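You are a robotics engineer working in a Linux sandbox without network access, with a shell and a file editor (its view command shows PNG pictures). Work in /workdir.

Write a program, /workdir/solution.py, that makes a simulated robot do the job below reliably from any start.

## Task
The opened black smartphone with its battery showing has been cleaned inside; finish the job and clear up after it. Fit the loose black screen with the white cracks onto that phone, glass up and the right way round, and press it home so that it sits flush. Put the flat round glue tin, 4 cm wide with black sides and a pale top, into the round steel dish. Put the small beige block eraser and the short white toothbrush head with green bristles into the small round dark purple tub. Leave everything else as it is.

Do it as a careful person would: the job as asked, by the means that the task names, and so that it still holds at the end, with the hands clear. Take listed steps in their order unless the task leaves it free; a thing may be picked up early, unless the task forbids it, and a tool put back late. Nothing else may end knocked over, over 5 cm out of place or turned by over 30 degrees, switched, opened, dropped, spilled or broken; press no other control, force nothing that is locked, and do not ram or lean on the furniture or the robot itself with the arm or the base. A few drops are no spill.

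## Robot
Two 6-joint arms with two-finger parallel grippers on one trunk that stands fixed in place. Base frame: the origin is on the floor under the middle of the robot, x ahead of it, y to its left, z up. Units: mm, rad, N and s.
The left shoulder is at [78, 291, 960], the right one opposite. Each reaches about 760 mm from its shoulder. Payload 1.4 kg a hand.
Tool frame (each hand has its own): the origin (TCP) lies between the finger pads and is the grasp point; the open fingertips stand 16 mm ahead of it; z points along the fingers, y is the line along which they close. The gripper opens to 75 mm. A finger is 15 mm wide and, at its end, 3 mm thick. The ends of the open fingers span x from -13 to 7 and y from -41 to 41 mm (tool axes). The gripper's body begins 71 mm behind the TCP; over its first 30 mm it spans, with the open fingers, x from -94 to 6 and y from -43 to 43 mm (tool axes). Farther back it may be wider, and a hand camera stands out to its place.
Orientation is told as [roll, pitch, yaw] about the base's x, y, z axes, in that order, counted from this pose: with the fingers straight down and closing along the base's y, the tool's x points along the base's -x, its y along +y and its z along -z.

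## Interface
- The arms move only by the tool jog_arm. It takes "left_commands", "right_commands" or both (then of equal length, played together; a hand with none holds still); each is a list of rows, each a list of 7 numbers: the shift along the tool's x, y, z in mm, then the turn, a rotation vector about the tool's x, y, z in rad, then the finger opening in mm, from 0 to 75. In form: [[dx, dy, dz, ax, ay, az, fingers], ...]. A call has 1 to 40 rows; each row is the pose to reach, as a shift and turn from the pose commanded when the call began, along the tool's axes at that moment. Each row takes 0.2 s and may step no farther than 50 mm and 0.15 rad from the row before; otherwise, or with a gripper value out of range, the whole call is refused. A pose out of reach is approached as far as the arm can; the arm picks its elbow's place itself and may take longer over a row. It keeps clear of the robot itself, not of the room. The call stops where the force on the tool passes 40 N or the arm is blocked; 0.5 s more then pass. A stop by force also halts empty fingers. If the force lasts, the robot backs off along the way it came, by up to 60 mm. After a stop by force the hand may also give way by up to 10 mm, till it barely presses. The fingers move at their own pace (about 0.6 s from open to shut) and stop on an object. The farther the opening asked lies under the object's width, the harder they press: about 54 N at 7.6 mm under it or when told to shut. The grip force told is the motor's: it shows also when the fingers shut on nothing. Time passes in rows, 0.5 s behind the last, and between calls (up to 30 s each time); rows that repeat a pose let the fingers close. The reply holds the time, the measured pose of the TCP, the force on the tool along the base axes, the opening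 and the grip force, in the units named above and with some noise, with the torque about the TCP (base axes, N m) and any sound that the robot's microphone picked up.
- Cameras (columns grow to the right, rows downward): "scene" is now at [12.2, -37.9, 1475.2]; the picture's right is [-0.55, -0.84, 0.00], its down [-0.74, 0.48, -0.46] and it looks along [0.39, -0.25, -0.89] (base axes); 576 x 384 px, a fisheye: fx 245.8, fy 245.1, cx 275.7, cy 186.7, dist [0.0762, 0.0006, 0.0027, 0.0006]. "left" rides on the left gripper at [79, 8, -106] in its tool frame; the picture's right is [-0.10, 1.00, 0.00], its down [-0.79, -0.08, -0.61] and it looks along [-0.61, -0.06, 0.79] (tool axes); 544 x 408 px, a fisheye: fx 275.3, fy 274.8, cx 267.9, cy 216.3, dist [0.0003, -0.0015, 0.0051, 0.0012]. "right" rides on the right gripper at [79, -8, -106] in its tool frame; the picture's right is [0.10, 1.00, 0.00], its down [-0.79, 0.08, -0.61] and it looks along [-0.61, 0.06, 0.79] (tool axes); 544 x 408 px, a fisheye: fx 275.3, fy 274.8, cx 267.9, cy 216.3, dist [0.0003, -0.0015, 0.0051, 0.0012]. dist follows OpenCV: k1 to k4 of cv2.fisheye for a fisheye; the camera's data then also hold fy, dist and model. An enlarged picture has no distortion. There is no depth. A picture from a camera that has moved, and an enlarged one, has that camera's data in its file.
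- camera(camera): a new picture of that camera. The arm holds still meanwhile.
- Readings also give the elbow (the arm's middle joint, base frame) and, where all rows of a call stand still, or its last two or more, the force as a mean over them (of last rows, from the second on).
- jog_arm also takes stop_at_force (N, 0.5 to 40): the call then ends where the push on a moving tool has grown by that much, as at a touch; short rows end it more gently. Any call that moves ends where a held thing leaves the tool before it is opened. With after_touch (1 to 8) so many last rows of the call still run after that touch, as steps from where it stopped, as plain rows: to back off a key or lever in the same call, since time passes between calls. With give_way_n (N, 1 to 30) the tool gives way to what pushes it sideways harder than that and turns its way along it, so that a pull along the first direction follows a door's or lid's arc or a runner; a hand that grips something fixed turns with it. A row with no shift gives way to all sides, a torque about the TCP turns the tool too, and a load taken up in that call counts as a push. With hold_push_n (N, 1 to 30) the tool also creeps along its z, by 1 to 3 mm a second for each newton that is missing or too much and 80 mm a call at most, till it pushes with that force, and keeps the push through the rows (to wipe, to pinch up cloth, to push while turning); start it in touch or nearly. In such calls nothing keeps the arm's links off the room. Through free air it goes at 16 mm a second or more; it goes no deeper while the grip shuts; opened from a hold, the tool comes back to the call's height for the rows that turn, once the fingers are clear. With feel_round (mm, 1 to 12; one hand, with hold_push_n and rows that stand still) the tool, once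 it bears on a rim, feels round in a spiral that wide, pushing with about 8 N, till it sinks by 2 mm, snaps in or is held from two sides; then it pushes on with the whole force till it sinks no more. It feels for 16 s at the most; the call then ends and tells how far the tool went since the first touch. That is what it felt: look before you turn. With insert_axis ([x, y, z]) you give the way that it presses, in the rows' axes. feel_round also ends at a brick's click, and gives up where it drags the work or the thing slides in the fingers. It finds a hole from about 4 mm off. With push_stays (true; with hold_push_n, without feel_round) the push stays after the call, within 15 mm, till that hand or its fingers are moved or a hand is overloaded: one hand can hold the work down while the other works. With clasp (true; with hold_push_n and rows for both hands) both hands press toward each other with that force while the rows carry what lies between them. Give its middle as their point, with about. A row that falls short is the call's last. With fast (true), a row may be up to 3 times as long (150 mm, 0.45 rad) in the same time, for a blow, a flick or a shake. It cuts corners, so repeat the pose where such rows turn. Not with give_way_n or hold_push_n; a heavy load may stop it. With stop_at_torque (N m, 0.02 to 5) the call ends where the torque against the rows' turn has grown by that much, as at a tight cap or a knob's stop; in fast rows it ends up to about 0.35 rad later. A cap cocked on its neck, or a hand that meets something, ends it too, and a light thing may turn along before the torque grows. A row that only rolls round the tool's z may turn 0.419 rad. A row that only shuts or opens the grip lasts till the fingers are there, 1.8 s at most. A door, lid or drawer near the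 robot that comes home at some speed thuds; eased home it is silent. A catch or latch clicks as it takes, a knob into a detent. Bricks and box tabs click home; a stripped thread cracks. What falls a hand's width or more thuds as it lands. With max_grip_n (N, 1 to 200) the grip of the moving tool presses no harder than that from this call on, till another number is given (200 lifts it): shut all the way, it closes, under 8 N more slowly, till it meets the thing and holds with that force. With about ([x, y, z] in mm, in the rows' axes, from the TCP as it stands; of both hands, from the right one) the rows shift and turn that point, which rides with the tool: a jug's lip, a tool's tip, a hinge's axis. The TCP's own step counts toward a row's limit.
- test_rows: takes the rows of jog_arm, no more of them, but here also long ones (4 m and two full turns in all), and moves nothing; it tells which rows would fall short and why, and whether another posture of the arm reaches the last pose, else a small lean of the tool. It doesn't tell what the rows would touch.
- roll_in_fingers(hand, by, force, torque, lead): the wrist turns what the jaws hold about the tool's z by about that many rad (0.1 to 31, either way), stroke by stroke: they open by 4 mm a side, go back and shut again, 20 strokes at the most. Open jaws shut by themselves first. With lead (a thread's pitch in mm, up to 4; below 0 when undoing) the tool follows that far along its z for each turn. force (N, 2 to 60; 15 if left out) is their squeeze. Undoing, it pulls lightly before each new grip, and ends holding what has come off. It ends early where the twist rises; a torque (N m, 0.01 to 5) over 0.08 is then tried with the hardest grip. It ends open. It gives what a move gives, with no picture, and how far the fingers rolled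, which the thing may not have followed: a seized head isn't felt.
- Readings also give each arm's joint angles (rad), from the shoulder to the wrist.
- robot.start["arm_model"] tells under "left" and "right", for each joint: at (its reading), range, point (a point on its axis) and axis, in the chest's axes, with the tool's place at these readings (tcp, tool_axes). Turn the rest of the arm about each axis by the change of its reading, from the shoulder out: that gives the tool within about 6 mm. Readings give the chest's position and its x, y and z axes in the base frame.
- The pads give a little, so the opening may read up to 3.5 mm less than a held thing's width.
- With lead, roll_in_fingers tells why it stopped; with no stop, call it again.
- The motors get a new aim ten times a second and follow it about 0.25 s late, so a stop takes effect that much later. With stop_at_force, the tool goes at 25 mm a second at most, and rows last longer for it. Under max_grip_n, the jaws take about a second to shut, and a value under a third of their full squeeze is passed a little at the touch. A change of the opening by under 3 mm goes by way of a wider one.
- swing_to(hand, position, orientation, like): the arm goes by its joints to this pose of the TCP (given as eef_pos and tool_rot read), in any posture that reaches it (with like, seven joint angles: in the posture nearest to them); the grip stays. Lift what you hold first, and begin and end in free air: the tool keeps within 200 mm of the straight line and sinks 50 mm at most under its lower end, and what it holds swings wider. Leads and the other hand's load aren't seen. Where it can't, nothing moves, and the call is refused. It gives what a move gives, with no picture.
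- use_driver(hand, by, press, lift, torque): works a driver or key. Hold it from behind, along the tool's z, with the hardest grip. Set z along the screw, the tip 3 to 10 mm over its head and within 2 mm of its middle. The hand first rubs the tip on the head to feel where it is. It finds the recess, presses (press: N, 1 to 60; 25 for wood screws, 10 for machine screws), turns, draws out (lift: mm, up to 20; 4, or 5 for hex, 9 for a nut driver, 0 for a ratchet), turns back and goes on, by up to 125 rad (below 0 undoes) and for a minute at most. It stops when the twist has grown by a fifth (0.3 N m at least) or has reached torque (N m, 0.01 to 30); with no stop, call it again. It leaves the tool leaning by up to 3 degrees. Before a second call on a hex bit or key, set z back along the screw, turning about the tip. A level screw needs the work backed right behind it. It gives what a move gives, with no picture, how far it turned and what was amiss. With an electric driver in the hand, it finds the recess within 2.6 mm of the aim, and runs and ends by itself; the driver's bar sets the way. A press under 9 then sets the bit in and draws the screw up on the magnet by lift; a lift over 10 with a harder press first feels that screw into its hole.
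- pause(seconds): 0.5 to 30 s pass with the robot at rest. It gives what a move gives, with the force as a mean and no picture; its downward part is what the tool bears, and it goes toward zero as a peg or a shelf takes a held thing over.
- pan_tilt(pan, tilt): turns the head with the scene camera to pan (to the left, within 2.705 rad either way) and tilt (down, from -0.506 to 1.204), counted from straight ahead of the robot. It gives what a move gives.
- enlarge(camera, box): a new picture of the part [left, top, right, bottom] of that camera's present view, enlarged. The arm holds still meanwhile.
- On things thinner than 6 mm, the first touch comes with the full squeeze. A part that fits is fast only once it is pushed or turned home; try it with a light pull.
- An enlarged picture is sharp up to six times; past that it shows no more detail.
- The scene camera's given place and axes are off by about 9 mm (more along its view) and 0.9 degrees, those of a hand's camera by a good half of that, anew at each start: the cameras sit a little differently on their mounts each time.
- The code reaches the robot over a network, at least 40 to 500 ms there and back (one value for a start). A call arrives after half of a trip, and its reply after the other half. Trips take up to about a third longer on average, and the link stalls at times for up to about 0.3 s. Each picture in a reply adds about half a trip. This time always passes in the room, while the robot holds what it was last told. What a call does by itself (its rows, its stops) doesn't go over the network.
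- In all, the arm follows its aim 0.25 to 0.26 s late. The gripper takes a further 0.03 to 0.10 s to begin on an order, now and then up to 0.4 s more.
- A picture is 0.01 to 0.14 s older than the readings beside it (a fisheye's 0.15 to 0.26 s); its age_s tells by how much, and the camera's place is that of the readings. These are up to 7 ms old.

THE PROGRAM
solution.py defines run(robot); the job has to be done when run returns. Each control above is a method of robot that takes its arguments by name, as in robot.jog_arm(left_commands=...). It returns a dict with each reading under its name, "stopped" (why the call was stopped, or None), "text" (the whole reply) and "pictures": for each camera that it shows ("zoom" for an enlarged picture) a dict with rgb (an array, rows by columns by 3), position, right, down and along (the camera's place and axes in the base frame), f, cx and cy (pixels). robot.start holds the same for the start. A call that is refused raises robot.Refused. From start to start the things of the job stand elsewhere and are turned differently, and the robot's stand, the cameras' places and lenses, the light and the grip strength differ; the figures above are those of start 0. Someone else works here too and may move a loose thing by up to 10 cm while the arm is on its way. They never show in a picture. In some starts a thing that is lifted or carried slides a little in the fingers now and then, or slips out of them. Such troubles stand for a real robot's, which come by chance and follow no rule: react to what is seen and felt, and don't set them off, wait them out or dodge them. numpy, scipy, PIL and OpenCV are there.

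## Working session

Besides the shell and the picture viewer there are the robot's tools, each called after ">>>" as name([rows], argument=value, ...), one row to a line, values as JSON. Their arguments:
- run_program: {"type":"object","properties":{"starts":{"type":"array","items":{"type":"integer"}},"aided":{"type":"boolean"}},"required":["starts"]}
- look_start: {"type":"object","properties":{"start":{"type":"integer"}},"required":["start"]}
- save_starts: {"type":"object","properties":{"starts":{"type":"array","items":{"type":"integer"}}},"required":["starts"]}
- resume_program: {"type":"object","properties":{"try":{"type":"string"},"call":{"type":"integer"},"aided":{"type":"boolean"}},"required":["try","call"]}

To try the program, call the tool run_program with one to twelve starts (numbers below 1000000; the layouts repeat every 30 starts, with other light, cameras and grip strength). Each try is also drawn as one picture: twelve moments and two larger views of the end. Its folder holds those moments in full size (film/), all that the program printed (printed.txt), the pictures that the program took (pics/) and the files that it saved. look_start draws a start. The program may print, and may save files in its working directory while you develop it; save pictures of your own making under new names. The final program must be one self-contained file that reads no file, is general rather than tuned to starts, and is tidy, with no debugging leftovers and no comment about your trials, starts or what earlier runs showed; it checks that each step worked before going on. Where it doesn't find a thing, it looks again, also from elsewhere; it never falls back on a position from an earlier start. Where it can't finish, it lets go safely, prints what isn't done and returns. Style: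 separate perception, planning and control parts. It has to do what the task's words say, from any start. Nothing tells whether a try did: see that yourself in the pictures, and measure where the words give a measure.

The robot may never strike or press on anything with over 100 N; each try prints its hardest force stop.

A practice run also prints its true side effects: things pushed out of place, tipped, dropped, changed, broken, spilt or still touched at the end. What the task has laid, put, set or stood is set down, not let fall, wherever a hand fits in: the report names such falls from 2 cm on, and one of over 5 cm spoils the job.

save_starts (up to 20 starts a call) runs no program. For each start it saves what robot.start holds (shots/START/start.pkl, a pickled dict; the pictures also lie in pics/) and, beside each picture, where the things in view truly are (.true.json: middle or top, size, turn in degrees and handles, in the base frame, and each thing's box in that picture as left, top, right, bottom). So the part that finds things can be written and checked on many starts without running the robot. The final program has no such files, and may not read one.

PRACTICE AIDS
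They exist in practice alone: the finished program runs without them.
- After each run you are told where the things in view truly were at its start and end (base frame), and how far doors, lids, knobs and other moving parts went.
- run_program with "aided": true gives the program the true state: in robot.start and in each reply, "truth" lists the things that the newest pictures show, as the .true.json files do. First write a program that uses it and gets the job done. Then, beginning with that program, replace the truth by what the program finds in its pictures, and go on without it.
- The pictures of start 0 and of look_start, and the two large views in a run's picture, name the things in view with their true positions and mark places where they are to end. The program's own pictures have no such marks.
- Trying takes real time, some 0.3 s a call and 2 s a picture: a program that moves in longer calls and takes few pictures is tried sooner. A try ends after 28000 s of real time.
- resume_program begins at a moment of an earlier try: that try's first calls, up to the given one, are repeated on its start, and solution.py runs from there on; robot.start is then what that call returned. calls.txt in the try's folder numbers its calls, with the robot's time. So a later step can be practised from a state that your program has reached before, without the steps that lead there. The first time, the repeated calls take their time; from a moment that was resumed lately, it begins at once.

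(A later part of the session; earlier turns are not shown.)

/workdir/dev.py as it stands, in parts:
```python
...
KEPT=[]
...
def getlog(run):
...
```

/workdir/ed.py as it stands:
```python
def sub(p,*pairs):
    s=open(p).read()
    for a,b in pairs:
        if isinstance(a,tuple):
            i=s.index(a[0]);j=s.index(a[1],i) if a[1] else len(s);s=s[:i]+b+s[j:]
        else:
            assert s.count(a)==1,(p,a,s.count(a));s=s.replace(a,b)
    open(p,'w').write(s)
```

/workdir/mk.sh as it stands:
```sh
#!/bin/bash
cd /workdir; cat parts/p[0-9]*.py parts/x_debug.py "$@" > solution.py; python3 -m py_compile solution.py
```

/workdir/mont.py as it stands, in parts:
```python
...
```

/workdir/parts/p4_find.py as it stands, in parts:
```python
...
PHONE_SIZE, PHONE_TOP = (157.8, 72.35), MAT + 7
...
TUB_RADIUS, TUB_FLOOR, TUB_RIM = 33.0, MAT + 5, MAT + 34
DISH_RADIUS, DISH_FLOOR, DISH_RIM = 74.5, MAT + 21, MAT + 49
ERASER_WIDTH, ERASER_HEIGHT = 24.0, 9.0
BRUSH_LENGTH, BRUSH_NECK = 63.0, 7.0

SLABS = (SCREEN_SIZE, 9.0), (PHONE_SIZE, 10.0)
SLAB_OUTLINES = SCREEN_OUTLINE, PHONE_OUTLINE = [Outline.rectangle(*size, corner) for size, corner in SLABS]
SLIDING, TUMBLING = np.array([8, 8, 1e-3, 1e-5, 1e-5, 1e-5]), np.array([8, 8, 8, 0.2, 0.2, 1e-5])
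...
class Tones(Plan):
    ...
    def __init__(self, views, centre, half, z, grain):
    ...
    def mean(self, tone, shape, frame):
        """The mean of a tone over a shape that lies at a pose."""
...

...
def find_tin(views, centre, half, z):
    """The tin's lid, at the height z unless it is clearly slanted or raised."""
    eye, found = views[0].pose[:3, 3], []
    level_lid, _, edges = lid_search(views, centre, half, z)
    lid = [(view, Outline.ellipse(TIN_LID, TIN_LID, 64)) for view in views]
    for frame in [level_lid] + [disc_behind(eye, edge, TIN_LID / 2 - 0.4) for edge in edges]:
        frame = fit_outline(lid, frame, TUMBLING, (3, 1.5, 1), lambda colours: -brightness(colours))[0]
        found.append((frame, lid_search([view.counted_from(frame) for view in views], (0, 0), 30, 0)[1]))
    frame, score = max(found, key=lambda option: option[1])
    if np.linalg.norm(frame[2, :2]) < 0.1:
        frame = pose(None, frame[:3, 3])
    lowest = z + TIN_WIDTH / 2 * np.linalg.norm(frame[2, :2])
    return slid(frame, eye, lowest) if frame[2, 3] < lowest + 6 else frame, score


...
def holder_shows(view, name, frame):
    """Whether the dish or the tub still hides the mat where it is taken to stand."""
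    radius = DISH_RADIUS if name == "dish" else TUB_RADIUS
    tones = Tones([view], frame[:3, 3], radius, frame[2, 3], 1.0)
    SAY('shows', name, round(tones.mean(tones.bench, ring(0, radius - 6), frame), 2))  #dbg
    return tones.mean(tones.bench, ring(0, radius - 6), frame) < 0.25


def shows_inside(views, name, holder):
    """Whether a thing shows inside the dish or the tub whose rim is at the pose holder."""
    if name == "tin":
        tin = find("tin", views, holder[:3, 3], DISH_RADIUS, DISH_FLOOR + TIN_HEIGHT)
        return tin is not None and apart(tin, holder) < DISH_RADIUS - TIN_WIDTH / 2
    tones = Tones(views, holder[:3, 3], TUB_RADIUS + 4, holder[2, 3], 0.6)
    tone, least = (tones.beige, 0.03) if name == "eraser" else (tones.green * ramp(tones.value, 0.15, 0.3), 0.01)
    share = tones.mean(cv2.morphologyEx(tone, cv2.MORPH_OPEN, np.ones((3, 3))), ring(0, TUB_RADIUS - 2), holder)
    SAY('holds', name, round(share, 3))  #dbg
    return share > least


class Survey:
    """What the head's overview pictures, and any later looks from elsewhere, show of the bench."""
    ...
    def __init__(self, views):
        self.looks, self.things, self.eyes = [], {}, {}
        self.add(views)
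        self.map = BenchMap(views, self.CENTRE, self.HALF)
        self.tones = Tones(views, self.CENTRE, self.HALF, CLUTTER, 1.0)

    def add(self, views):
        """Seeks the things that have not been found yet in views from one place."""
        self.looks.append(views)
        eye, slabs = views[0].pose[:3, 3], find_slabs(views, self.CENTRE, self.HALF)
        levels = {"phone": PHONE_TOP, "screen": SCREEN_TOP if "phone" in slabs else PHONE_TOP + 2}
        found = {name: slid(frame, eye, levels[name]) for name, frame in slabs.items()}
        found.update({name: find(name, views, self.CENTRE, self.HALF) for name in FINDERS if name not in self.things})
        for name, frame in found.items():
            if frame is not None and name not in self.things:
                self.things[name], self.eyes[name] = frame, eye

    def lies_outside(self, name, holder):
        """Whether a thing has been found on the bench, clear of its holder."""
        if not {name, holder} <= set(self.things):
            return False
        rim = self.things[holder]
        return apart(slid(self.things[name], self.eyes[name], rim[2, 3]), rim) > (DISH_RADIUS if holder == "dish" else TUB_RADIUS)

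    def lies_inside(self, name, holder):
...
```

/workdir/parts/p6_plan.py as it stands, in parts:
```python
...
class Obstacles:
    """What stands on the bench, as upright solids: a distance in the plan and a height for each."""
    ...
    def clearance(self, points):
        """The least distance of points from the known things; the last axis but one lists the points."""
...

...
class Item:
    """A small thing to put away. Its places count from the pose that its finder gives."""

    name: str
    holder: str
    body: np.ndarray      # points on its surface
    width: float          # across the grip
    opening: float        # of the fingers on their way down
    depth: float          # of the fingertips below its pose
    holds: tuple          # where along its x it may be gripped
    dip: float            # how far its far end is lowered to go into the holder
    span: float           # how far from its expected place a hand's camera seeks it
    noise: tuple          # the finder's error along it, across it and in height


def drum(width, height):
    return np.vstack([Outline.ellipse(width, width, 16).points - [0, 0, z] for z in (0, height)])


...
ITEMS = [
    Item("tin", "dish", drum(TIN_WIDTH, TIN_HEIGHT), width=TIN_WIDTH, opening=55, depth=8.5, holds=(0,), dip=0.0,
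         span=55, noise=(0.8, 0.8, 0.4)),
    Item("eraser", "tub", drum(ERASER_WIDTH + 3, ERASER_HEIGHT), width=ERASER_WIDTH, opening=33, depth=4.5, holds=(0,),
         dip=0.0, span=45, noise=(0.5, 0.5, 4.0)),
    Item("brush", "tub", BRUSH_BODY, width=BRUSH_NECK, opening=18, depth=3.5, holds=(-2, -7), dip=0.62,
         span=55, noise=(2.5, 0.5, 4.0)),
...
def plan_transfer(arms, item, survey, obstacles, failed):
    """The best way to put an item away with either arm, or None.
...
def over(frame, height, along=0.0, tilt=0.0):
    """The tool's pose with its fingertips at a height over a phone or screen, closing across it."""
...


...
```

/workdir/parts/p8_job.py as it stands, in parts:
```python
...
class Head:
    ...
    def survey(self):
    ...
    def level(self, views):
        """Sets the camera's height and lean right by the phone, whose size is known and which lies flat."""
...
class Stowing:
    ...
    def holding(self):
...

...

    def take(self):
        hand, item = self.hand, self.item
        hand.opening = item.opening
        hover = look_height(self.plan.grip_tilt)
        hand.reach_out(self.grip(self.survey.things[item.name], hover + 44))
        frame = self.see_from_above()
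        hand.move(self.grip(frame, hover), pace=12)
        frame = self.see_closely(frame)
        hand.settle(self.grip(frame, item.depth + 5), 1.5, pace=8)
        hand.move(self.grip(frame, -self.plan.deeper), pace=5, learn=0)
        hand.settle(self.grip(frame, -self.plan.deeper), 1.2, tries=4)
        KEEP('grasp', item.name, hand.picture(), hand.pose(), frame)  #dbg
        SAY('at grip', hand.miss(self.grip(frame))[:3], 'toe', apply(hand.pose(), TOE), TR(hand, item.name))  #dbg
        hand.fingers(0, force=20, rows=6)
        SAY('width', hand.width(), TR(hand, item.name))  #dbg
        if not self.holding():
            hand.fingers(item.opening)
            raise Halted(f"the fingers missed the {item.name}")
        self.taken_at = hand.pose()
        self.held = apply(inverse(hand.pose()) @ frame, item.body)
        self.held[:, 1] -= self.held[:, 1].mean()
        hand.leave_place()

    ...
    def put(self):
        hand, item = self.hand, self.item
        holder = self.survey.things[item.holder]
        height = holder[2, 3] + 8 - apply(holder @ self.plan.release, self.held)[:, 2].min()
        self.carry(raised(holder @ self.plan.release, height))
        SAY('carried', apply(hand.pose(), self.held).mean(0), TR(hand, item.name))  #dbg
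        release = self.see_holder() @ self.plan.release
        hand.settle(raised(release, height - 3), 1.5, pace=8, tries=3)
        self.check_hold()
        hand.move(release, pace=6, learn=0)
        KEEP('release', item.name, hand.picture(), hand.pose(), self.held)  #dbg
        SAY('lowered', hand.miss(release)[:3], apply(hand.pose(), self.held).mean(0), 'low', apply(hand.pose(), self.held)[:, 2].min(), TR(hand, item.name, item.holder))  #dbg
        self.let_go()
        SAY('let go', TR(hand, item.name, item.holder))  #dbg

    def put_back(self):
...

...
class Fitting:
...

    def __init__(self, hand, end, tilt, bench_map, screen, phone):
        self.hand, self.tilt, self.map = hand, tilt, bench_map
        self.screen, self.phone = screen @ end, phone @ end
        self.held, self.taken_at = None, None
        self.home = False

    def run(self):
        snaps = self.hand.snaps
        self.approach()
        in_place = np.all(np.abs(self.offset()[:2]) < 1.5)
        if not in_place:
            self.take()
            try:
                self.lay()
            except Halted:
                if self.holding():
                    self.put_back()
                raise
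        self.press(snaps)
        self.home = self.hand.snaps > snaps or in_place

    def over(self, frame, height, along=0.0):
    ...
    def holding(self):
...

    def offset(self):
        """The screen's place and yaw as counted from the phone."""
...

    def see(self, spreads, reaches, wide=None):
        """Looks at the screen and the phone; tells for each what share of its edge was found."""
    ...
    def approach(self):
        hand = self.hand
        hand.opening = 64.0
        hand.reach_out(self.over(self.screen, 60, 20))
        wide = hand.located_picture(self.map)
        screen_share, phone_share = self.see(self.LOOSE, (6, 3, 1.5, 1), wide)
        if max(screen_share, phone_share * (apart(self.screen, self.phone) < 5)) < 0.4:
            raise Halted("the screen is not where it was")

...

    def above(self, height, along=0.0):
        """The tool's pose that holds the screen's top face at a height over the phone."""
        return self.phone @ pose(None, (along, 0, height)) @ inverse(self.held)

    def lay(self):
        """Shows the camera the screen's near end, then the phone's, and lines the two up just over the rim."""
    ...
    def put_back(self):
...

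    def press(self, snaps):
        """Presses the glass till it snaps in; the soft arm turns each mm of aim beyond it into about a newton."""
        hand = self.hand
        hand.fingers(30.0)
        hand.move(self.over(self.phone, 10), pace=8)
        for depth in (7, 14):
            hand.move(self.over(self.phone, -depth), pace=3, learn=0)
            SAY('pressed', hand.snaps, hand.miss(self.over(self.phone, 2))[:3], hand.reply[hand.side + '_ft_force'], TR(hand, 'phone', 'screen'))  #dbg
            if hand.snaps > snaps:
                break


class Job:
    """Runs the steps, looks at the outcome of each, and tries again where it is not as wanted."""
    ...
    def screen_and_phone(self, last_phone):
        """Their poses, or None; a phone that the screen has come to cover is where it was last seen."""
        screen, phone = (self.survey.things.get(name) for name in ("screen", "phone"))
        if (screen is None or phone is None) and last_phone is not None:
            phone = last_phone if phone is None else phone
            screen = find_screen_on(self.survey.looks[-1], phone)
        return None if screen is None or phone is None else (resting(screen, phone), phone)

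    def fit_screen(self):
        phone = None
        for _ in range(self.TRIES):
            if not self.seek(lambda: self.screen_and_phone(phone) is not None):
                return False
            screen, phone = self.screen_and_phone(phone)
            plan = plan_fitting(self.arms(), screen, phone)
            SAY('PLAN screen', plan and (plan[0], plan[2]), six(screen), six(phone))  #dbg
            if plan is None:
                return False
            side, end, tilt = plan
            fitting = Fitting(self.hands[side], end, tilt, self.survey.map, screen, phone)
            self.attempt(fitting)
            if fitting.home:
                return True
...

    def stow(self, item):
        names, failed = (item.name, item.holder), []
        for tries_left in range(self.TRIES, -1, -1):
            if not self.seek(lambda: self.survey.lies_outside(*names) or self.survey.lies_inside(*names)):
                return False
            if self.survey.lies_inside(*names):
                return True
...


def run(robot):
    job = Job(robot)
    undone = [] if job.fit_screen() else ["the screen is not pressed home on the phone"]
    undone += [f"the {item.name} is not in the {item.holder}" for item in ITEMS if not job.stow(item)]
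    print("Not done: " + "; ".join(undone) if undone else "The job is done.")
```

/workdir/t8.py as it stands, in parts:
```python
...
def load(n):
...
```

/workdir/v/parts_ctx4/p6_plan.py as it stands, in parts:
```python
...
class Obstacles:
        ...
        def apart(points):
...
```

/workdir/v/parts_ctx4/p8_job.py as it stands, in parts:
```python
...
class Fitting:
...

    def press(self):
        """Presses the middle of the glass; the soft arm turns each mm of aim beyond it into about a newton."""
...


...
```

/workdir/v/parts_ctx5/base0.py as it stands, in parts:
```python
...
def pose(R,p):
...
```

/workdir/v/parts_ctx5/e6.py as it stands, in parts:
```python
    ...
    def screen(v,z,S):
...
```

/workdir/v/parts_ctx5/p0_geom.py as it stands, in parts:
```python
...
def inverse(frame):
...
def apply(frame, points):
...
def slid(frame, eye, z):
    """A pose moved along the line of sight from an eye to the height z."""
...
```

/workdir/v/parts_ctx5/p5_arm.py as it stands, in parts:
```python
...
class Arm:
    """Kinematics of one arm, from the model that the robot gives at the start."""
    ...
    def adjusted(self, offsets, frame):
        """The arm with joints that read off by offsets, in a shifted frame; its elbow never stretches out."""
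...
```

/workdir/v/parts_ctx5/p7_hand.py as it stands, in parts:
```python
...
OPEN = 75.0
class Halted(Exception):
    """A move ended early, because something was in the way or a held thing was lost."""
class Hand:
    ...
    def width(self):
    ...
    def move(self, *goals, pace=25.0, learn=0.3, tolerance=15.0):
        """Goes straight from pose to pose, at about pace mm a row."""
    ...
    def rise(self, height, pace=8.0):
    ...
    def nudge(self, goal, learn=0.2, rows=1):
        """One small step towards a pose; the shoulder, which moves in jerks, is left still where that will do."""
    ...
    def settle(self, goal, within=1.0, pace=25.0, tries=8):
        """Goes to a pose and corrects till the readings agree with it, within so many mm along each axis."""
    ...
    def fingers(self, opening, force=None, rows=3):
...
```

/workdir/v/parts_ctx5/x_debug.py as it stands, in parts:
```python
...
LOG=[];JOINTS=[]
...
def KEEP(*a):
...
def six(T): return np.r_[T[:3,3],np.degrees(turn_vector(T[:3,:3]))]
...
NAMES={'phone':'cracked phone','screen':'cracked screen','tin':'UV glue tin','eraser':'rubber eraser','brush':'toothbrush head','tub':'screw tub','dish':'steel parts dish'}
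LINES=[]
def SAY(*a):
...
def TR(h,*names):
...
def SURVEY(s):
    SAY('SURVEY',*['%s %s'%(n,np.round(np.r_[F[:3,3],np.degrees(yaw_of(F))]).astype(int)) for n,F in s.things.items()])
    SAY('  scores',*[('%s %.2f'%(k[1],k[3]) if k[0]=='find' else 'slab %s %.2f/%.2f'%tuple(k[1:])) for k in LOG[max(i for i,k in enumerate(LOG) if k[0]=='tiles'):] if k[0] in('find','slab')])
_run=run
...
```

```bash
cd /workdir && for r in runs/025* runs/023*; do echo "$r: $(grep -E '^(on glass|closing at|width|before|down at|at edges)' $r/say.txt | head -6 | cut -c1-34 | tr '\n' '|')"; done; grep -A1 -h 'on glass' runs/025*/say.txt | cut -c1-130
```

```text
runs/025_start11: on glass [-0.6 -0.4  1.5]|closing at [0.2 0.8 3.3] phone=([4|width 69.2|width 40.7 tin=([465, 95, 769], -9|width 24.1 eraser=([583, -56, 777]|
runs/025_start15: on glass [0.4 0.2 1.7]|closing at [-0.3  1.2  2.8] phone=|width 69.2|width 40.9 tin=([458, 145, 768], -|width 26.6 eraser=([583, -4, 773],|
runs/025_start2: on glass [ 0.2 -0.7  1.3]|closing at [0.4 3.8 1.4] phone=([4|width 55.4|closing at [-0.9 -1.3  1.2] phone=|width 55.0|closing at [-1.7 -1.9  1.3] phone=|
runs/025_start9: on glass [-0.7 -0.2  0.7]|closing at [0.3 0.9 3.1] phone=([4|width 69.4|width 40.8 tin=([415, 95, 768], -9|width 25.8 eraser=([533, -56, 773]|width 5.1 brush=([473, 94, 769], -|
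runs/023_start10: on glass [-0.4 -0.8 -0.6]|width 69.3 phone=([460, -94, 766],|width 40.8 tin=([491, 28, 769], -9|width 40.7 tin=([494, 23, 769], -9|width 25.4 eraser=([584, -107, 773|width 5.2 brush=([523, 42, 770], -|
runs/023_start11: on glass [-2.1 -2.4 -2.7]|width 54.8 phone=([459, -44, 766],|on glass [ 0.1 -0.8 -0.6]|width 69.2 phone=([462, -44, 766],|width 40.7 tin=([460, 66, 769], -9|width 26.3 eraser=([583, -56, 773]|
runs/023_start12: on glass [ 0.1 -0.1 -1.1]|width 69.2 phone=([460, -44, 766],|width 40.7 tin=([466, 94, 769], -9|width 40.7 tin=([491, 79, 769], -9|width 9.2 brush=([523, 93, 769], -|
runs/023_start13: on glass [0.5 0.  0.4]|width 69.2 phone=([459, -94, 766],|width 41.0 tin=([461, 32, 769], 8,|width 40.8 tin=([464, 28, 769], 8,|width 40.8 tin=([465, 28, 769], 9,|width 25.0 eraser=([582, -107, 773|
runs/023_start14: on glass [-0.1 -0.6  0.3]|width 69.1 phone=([460, -44, 766],|width 41.0 tin=([464, 93, 768], -9|width 40.7 tin=([503, 78, 769], -8|width 25.9 eraser=([584, -57, 772]|width 9.0 brush=([526, 94, 769], -|
runs/023_start15: on glass [ 1.1 -0.7  0.5]|width 69.2 phone=([460, 6, 766], -|width 40.6 tin=([458, 146, 768], -|width 24.1 eraser=([585, -5, 773],|width 9.2 brush=([524, 144, 769], |
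runs/023_start2: on glass [-1.3 -1.2 -1.3]|width 69.4 phone=([409, -44, 766],|width 40.8 tin=([415, 96, 769], -9|width 25.9 eraser=([534, -56, 773]|
runs/023_start28: on glass [ 1.  -1.2  1.2]|width 69.3 phone=([409, 6, 766], -|width 40.7 tin=([415, 145, 769], -|width 26.2 eraser=([533, -7, 772],|width 9.0 brush=([473, 143, 769], |
runs/023_start3: on glass [ 0.5 -0.2 -0.7]|width 69.2 phone=([461, -44, 766],|width 40.6 tin=([466, 93, 768], -9|width 26.3 eraser=([583, -57, 772]|width 9.2 brush=([526, 93, 769], -|
runs/023_start6: on glass [-1.2 -1.1 -0.9]|width 69.3 phone=([460, -44, 766],|width 41.2 tin=([466, 95, 768], -9|width 26.4 eraser=([583, -56, 773]|width 25.8 eraser=([585, -48, 773]|width 9.0 brush=([523, 93, 770], -|
runs/023_start7: on glass [0.3 0.1 0.4]|width 69.3 phone=([459, -94, 766],|width 40.7 tin=([460, 28, 770], 17|width 23.1 eraser=([579, -106, 772|width 8.8 brush=([522, 42, 769], -|
runs/023_start9: on glass [-0.8  0.  -0.3]|width 69.4 phone=([410, -44, 766],|width 40.8 tin=([415, 95, 768], -9|width 25.5 eraser=([532, -56, 773]|width 0.7 brush=([415, 64, 769], -|width 8.8 brush=([415, 62, 770], -|
on glass [-0.6 -0.4  1.5]
see [71 99] ds [-0.3 -0.1 -0.3 -0.2  0.  -0.1] dp [-0.5  0.1  0.2 -0.5] rel [-1.1 75.4 -2.9  2.   0.8  2.2]
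--
on glass [0.4 0.2 1.7]
see [71 92] ds [ 0.1 -1.8  0.  -0.1 -0.  -0.4] dp [-0.7  0.4  1.   0.8] rel [  0.6 -77.9  -3.4  -1.7  -0.    0.7]
--
on glass [ 0.2 -0.7  1.3]
see [67 80] ds [-1.1 -3.8 -0.4 -0.3 -0.2 -0.4] dp [-0.8 -1.2 -0.5 -0.2] rel [-1.3 72.4 -4.6  1.4  0.3  1.8]
--
on glass [-0.2 -0.7 -0. ]
see [ 62 100] ds [-0.1 -0.4  0.3  0.1  0.2 -0. ] dp [-0.1 -0.4 -0.  -0. ] rel [-0.2 99.7 -3.7  1.1  0.3  8.7]
--
on glass [-0.7 -0.2  0.7]
see [70 99] ds [ 0.2 -0.4  0.1 -0.1 -0.  -0.1] dp [-0.  -1.2  0.1 -0.3] rel [-0.9 76.5 -2.5  1.9  0.8  2. ]
```

```bash
cd /workdir && cat > a.py <<'E'
from ed import sub
sub('parts/p8_job.py',
('''        self.home = False

    def run(self):
        snaps = self.hand.snaps
        self.approach()
        in_place = np.all(np.abs(self.offset()[:2]) < 1.5)
        if not in_place:
            self.take()
            try:
                self.lay()
            except Halted:
                if self.holding():
                    self.put_back()
                raise
        self.press(snaps)
        self.home = self.hand.snaps > snaps or in_place
''','''        self.snaps_before = hand.snaps

    def run(self):
        self.approach()
        if apart(self.screen, self.phone) < 2.5:
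            self.press()
        if not self.home():
            self.take()
            try:
                self.lay()
            except Halted:
                if self.holding():
                    self.put_back()
                raise
            self.press()

    def home(self):
        return self.hand.snaps > self.snaps_before
'''),
(('''    def take(self):
        """Rests the fingertips''','''    def above(self'''),'''    def line_up(self):
        hand = self.hand
        hand.opening = self.NARROW
        for _ in range(3):
            hand.settle(self.over(self.screen, 6.5), 1.0, pace=10)
            if max(self.see(self.LOOSE, (5, 3, 1.5, 1))) < 0.4:
                raise Halted("the screen is not where it was")
            miss = np.abs(hand.miss(self.over(self.screen, 6.5)))
            if miss[1] < 1.2 and miss[3:].max() < 0.015:
                break

    def take(self):
        """Spreads the fingertips just over the glass, so that they find even a narrow gap at its edge, and grips it."""
        hand = self.hand
        self.line_up()
        hand.nudge(self.over(self.screen, 3.2), 0, 2)
        hand.settle(self.over(self.screen, 0.8), (2.0, 1.2, 0.8), tries=3)
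        SAY('on glass', hand.miss(self.over(self.screen, 0))[:3])  #dbg
        hand.fingers(OPEN)
        self.see(self.LIFTED, (4, 2, 1))
        for height in (-2.3, -4.5, -5.8):
            hand.nudge(self.over(self.screen, height), 0, 2)
        self.close_on_edges()
        self.taken_at = hand.pose()
        self.held = inverse(hand.pose()) @ self.screen
        self.held[1:3, 3] = 0, np.clip(self.held[2, 3], 12, 15)
        hand.rise(max(PHONE_TOP + 12 - self.screen[2, 3], 10), pace=4)

    def close_on_edges(self):
        """Shuts the fingers; where they catch the phone under the screen as well, they try again a little higher."""
        hand = self.hand
        for _ in range(5):
            SAY('closing at', hand.miss(self.over(self.screen, 0))[:3], TR(hand, 'phone', 'screen'))  #dbg
            hand.fingers(55, force=20, rows=6)
            SAY('width', hand.width())  #dbg
            if self.holding():
                return
            if hand.width() < self.NARROW:
                break
            depth = hand.miss(self.over(self.screen, 0))[2]
            hand.fingers(OPEN)
            hand.settle(self.over(self.screen, max(0.8 - depth, -2.0)), (1.5, 1.0, 0.4), tries=4)
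        raise Halted("the fingers missed the screen")

'''),
("    def __init__(self, hand, end, tilt, bench_map","    NARROW = 64.0\n\n    def __init__(self, hand, end, tilt, bench_map"),
("        hand.opening = 64.0\n","        hand.opening = self.NARROW\n"),
("def press(self, snaps):","def press(self):"),
('''            if hand.snaps > snaps:
                break
''','''            if self.home():
                break
        hand.rise(12, pace=6)
'''),
("if fitting.home:","if fitting.home():"),
("        hand.move(release, pace=6, learn=0)\n","        hand.move(release, pace=6, learn=0)\n        hand.settle(release, 2.5, tries=2)\n"),
(('''def run(robot):''',None),'''def run(robot):
    job = Job(robot)
    undone = [] if job.fit_screen() else ["the screen is not pressed home on the phone"]
    left = [item for item in ITEMS if not job.stow(item)]
    undone += [f"the {item.name} is not in the {item.holder}" for item in left if not job.stow(item)]
    print("Not done: " + "; ".join(undone) if undone else "The job is done.")
'''))
sub('parts/p4_find.py',
("        self.looks, self.things, self.eyes = [], {}, {}\n","        self.things, self.eyes, self.stowed = {}, {}, set()\n"),
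("        self.looks.append(views)\n","        self.newest = views\n"),
(('''    def lies_outside(''',None),'''    def lies_outside(self, name):
        """Whether a thing has been found on the bench, clear of its holder."""
        holder = HOLDERS[name]
        if name in self.stowed or not {name, holder} <= set(self.things):
            return False
        rim = self.things[holder]
        return apart(slid(self.things[name], self.eyes[name], rim[2, 3]), rim) > RADII[holder] - 5
'''),
('''                self.things[name], self.eyes[name] = frame, eye

''','''                self.things[name], self.eyes[name] = frame, eye
        self.stowed |= {name for name, holder in HOLDERS.items()
                        if holder in self.things and shows_inside(views, name, self.things[holder])}

'''),
("BRUSH_LENGTH, BRUSH_NECK = 63.0, 7.0\n",'BRUSH_LENGTH, BRUSH_NECK = 63.0, 7.0\nHOLDERS = {"tin": "dish", "eraser": "tub", "brush": "tub"}\nRADII = {"dish": DISH_RADIUS, "tub": TUB_RADIUS}\n'),
('''    radius = DISH_RADIUS if name == "dish" else TUB_RADIUS
''','''    radius = RADII[name]
'''),
("    SAY('holds', name, round(share, 3))  #dbg\n","    KEEP('find', 'in_' + name, None, 10 * share)  #dbg\n"))
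sub('parts/p8_job.py',
("self.survey.looks[-1]","self.survey.newest"),
('''        names, failed = (item.name, item.holder), []
''','''        failed = []
'''),
("self.survey.lies_outside(*names) or self.survey.lies_inside(*names)","item.name in self.survey.stowed or self.survey.lies_outside(item.name)"),
("if self.survey.lies_inside(*names):","if item.name in self.survey.stowed:"))
sub('parts/p6_plan.py',
("    holder: str\n",""),
('Item("tin", "dish", ','Item("tin", '),('Item("eraser", "tub", ','Item("eraser", '),('Item("brush", "tub", ','Item("brush", '),
("# the finder's error along it, across it and in height\n","# the finder's error along it, across it and in height\n\n    @property\n    def holder(self):\n        return HOLDERS[self.name]\n"))
sub('parts/x_debug.py',
("for k in LOG[max(i for i,k in enumerate(LOG) if k[0]=='tiles'):] if k[0] in('find','slab')])","for k in LOG[MARK[0]:] if k[0] in('find','slab')]);MARK[0]=len(LOG)"),
("LINES=[]","LINES=[];MARK=[0]"))
E
python3 a.py; ./mk.sh; cat > b.py <<'E'
from dev import *
def SURVEY(s): pass
for run in sorted(glob.glob('runs/025*')):
    L,J=getlog(run[5:])
    for k in [k for k in L if k[0]=='tiles'][:5]:
        t=time.time();KEPT.clear()
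        s=Survey(k[1])
        print(run[5:],{n:six(f)[:5].round().astype(int).tolist() for n,f in s.things.items() if n=='tin'},s.stowed,[(a[1],round(a[3],2)) for a in KEPT if a[0]=='find' and a[1] in('tin','in_eraser','in_brush')],'%.1fs'%(time.time()-t))
E
python3 b.py
```

```text
025_start11 {'tin': [469, 103, 774, 0, 0]} set() [('tin', 0.94), ('tin', 0.04), ('in_eraser', 0.0), ('in_brush', 0.0)] 7.6s
025_start11 {'tin': [469, 103, 774, 0, 0]} set() [('tin', 0.94), ('tin', 0.04), ('in_eraser', 0.0), ('in_brush', 0.0)] 6.9s
025_start11 {'tin': [527, 77, 783, 19, -17]} set() [('tin', 0.97), ('tin', 0.05), ('in_eraser', 0.0), ('in_brush', 0.0)] 6.7s
025_start11 {'tin': [527, 77, 783, 19, -17]} set() [('tin', 0.97), ('tin', 0.04), ('in_eraser', 0.0), ('in_brush', 0.0)] 6.9s
025_start11 {'tin': [527, 77, 783, 19, -17]} {'eraser'} [('tin', 0.97), ('tin', 0.04), ('in_eraser', 1.46), ('in_brush', 0.0)] 6.9s
025_start15 {'tin': [454, 131, 774, 0, 0]} set() [('tin', 0.98), ('tin', 0.05), ('in_eraser', 0.02), ('in_brush', 0.0)] 7.2s
025_start15 {'tin': [454, 131, 774, 0, 0]} set() [('tin', 0.98), ('tin', 0.06), ('in_eraser', 0.03), ('in_brush', 0.0)] 7.1s
025_start15 {'tin': [536, 115, 784, 0, 0]} set() [('tin', 0.97), ('tin', 0.05), ('in_eraser', 0.02), ('in_brush', 0.0)] 7.0s
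025_start15 {'tin': [536, 115, 784, 0, 0]} set() [('tin', 0.97), ('tin', 0.05), ('in_eraser', 0.02), ('in_brush', 0.0)] 7.0s
025_start15 {'tin': [536, 115, 784, 0, 0]} set() [('tin', 0.96), ('tin', 0.05), ('in_eraser', 0.03), ('in_brush', 0.0)] 7.1s
025_start2 {'tin': [422, 94, 783, 0, 0]} set() [('tin', 0.78), ('tin', 0.04), ('in_eraser', 0.0), ('in_brush', 0.0)] 6.9s
025_start2 {'tin': [422, 94, 783, 0, 0]} set() [('tin', 0.78), ('tin', 0.04), ('in_eraser', 0.0), ('in_brush', 0.0)] 6.7s
025_start2 {'tin': [422, 94, 783, 0, 0]} set() [('tin', 0.78), ('tin', 0.04), ('in_eraser', 0.0), ('in_brush', 0.0)] 6.7s
025_start2 {'tin': [620, 25, 774, 0, 0]} {'tin'} [('tin', 0.81), ('tin', 0.79), ('in_eraser', 0.0), ('in_brush', 0.0)] 7.0s
025_start2 {'tin': [618, 25, 776, -1, -6]} {'tin', 'eraser'} [('tin', 0.78), ('tin', 0.73), ('in_eraser', 1.4), ('in_brush', 0.0)] 7.1s
025_start9 {'tin': [396, 93, 774, 0, 0]} set() [('tin', 0.96), ('tin', 0.05), ('in_eraser', 0.0), ('in_brush', 0.0)] 6.4s
025_start9 {'tin': [396, 93, 774, 0, 0]} set() [('tin', 0.95), ('tin', 0.05), ('in_eraser', 0.0), ('in_brush', 0.0)] 6.5s
025_start9 {'tin': [396, 93, 774, 0, 0]} set() [('tin', 0.95), ('tin', 0.05), ('in_eraser', 0.0), ('in_brush', 0.0)] 6.7s
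025_start9 {'tin': [576, 24, 784, 0, 0]} {'tin'} [('tin', 0.82), ('tin', 0.8), ('in_eraser', 0.0), ('in_brush', 0.0)] 6.6s
025_start9 {'tin': [576, 24, 784, 0, 0]} {'tin', 'eraser'} [('tin', 0.83), ('tin', 0.8), ('in_eraser', 1.41), ('in_brush', 0.0)] 6.6s
```

```bash
cd /workdir && cat > a.py <<'E'
from ed import sub
sub('parts/p4_find.py',
("    return slid(frame, eye, lowest) if frame[2, 3] < lowest + 6 else frame, score\n","    return slid(frame, eye, lowest) if frame[2, 3] < lowest + 0.035 * np.linalg.norm(frame[:3, 3] - eye) else frame, score\n"))
E
python3 a.py; nproc; cat > tplan.py <<'E'
from dev import *
import multiprocessing as mp
def SAY(*a): pass
rng=np.random.default_rng(1)
CASES=[]
for run,st in (('025_start15',15),('025_start11',11),('023_start10',10),('025_start9',9)):
    L,J=getlog(run);start=pickle.load(open('shots/%d/start.pkl'%st,'rb'))
    s=Survey([k for k in L if k[0]=='tiles'][1][1])
    arms={h:Arm(start,h).adjusted(np.zeros(6),np.eye(4)) for h in('left','right')}
    CASES.append((st,s,arms))
def one(a):
    ci,ii,seed=a;rng=np.random.default_rng(seed)
    st,s,arms=CASES[ci];item=ITEMS[ii]
    s=copy.copy(s);s.things=dict(s.things)
    for done in ITEMS[:ii]: s.things.pop(done.name,None)
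    ob=Obstacles(s,item.name);f=s.things[item.name]
    while True:
        if seed%2: p=f[:2,3]+rng.normal(size=2)*40
        else: p=f[:2,3]+(s.things[item.holder][:2,3]-f[:2,3])*rng.uniform(0,1)+rng.normal(size=2)*10
        g=level(*p,f[2,3],rng.uniform(-np.pi,np.pi) if item.name=='brush' else 0)
        if ob.clearance(apply(g,item.body))>0.5 and apart(g,s.things[item.holder])>RADII[item.holder]: break
    s.things[item.name]=g;t=time.time()
    plan=plan_transfer(arms,item,s,ob,[])
    return st,item.name,six(g)[[0,1,5]].round(),plan and (plan.side,plan.grip_tilt,round(plan.merit,1)),round(float(ob.clearance(apply(g,item.body))),1),time.time()-t
with mp.Pool(4) as P: R=P.map(one,[(c,i,100*c+k) for c in range(4) for i in (0,1,2) for k in range(30 if i==2 else 14)])
for n in('tin','eraser','brush'):
    r=[x for x in R if x[1]==n];print(n,len(r),'none',sum(x[3] is None for x in r),'t %.1f'%np.mean([x[5] for x in r]))
    for x in r:
        if x[3] is None: print('  ',x[0],x[2],x[4])
E
time python3 tplan.py
```

```text
2
tin 56 none 0 t 2.1
eraser 56 none 1 t 1.3
   11 [667. -50.   0.] 4.8
brush 120 none 4 t 0.9
   15 [484.  79.   6.] 1.9
   15 [589.   9. 112.] 1.4
   11 [429.  93.  73.] 1.6
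   10 [ 601.   79. -118.] 7.8
real	1m46.702s
user	3m1.537s
sys	0m0.893s
```

```bash
cd /workdir && ./mk.sh
```

```text
(no output)
```

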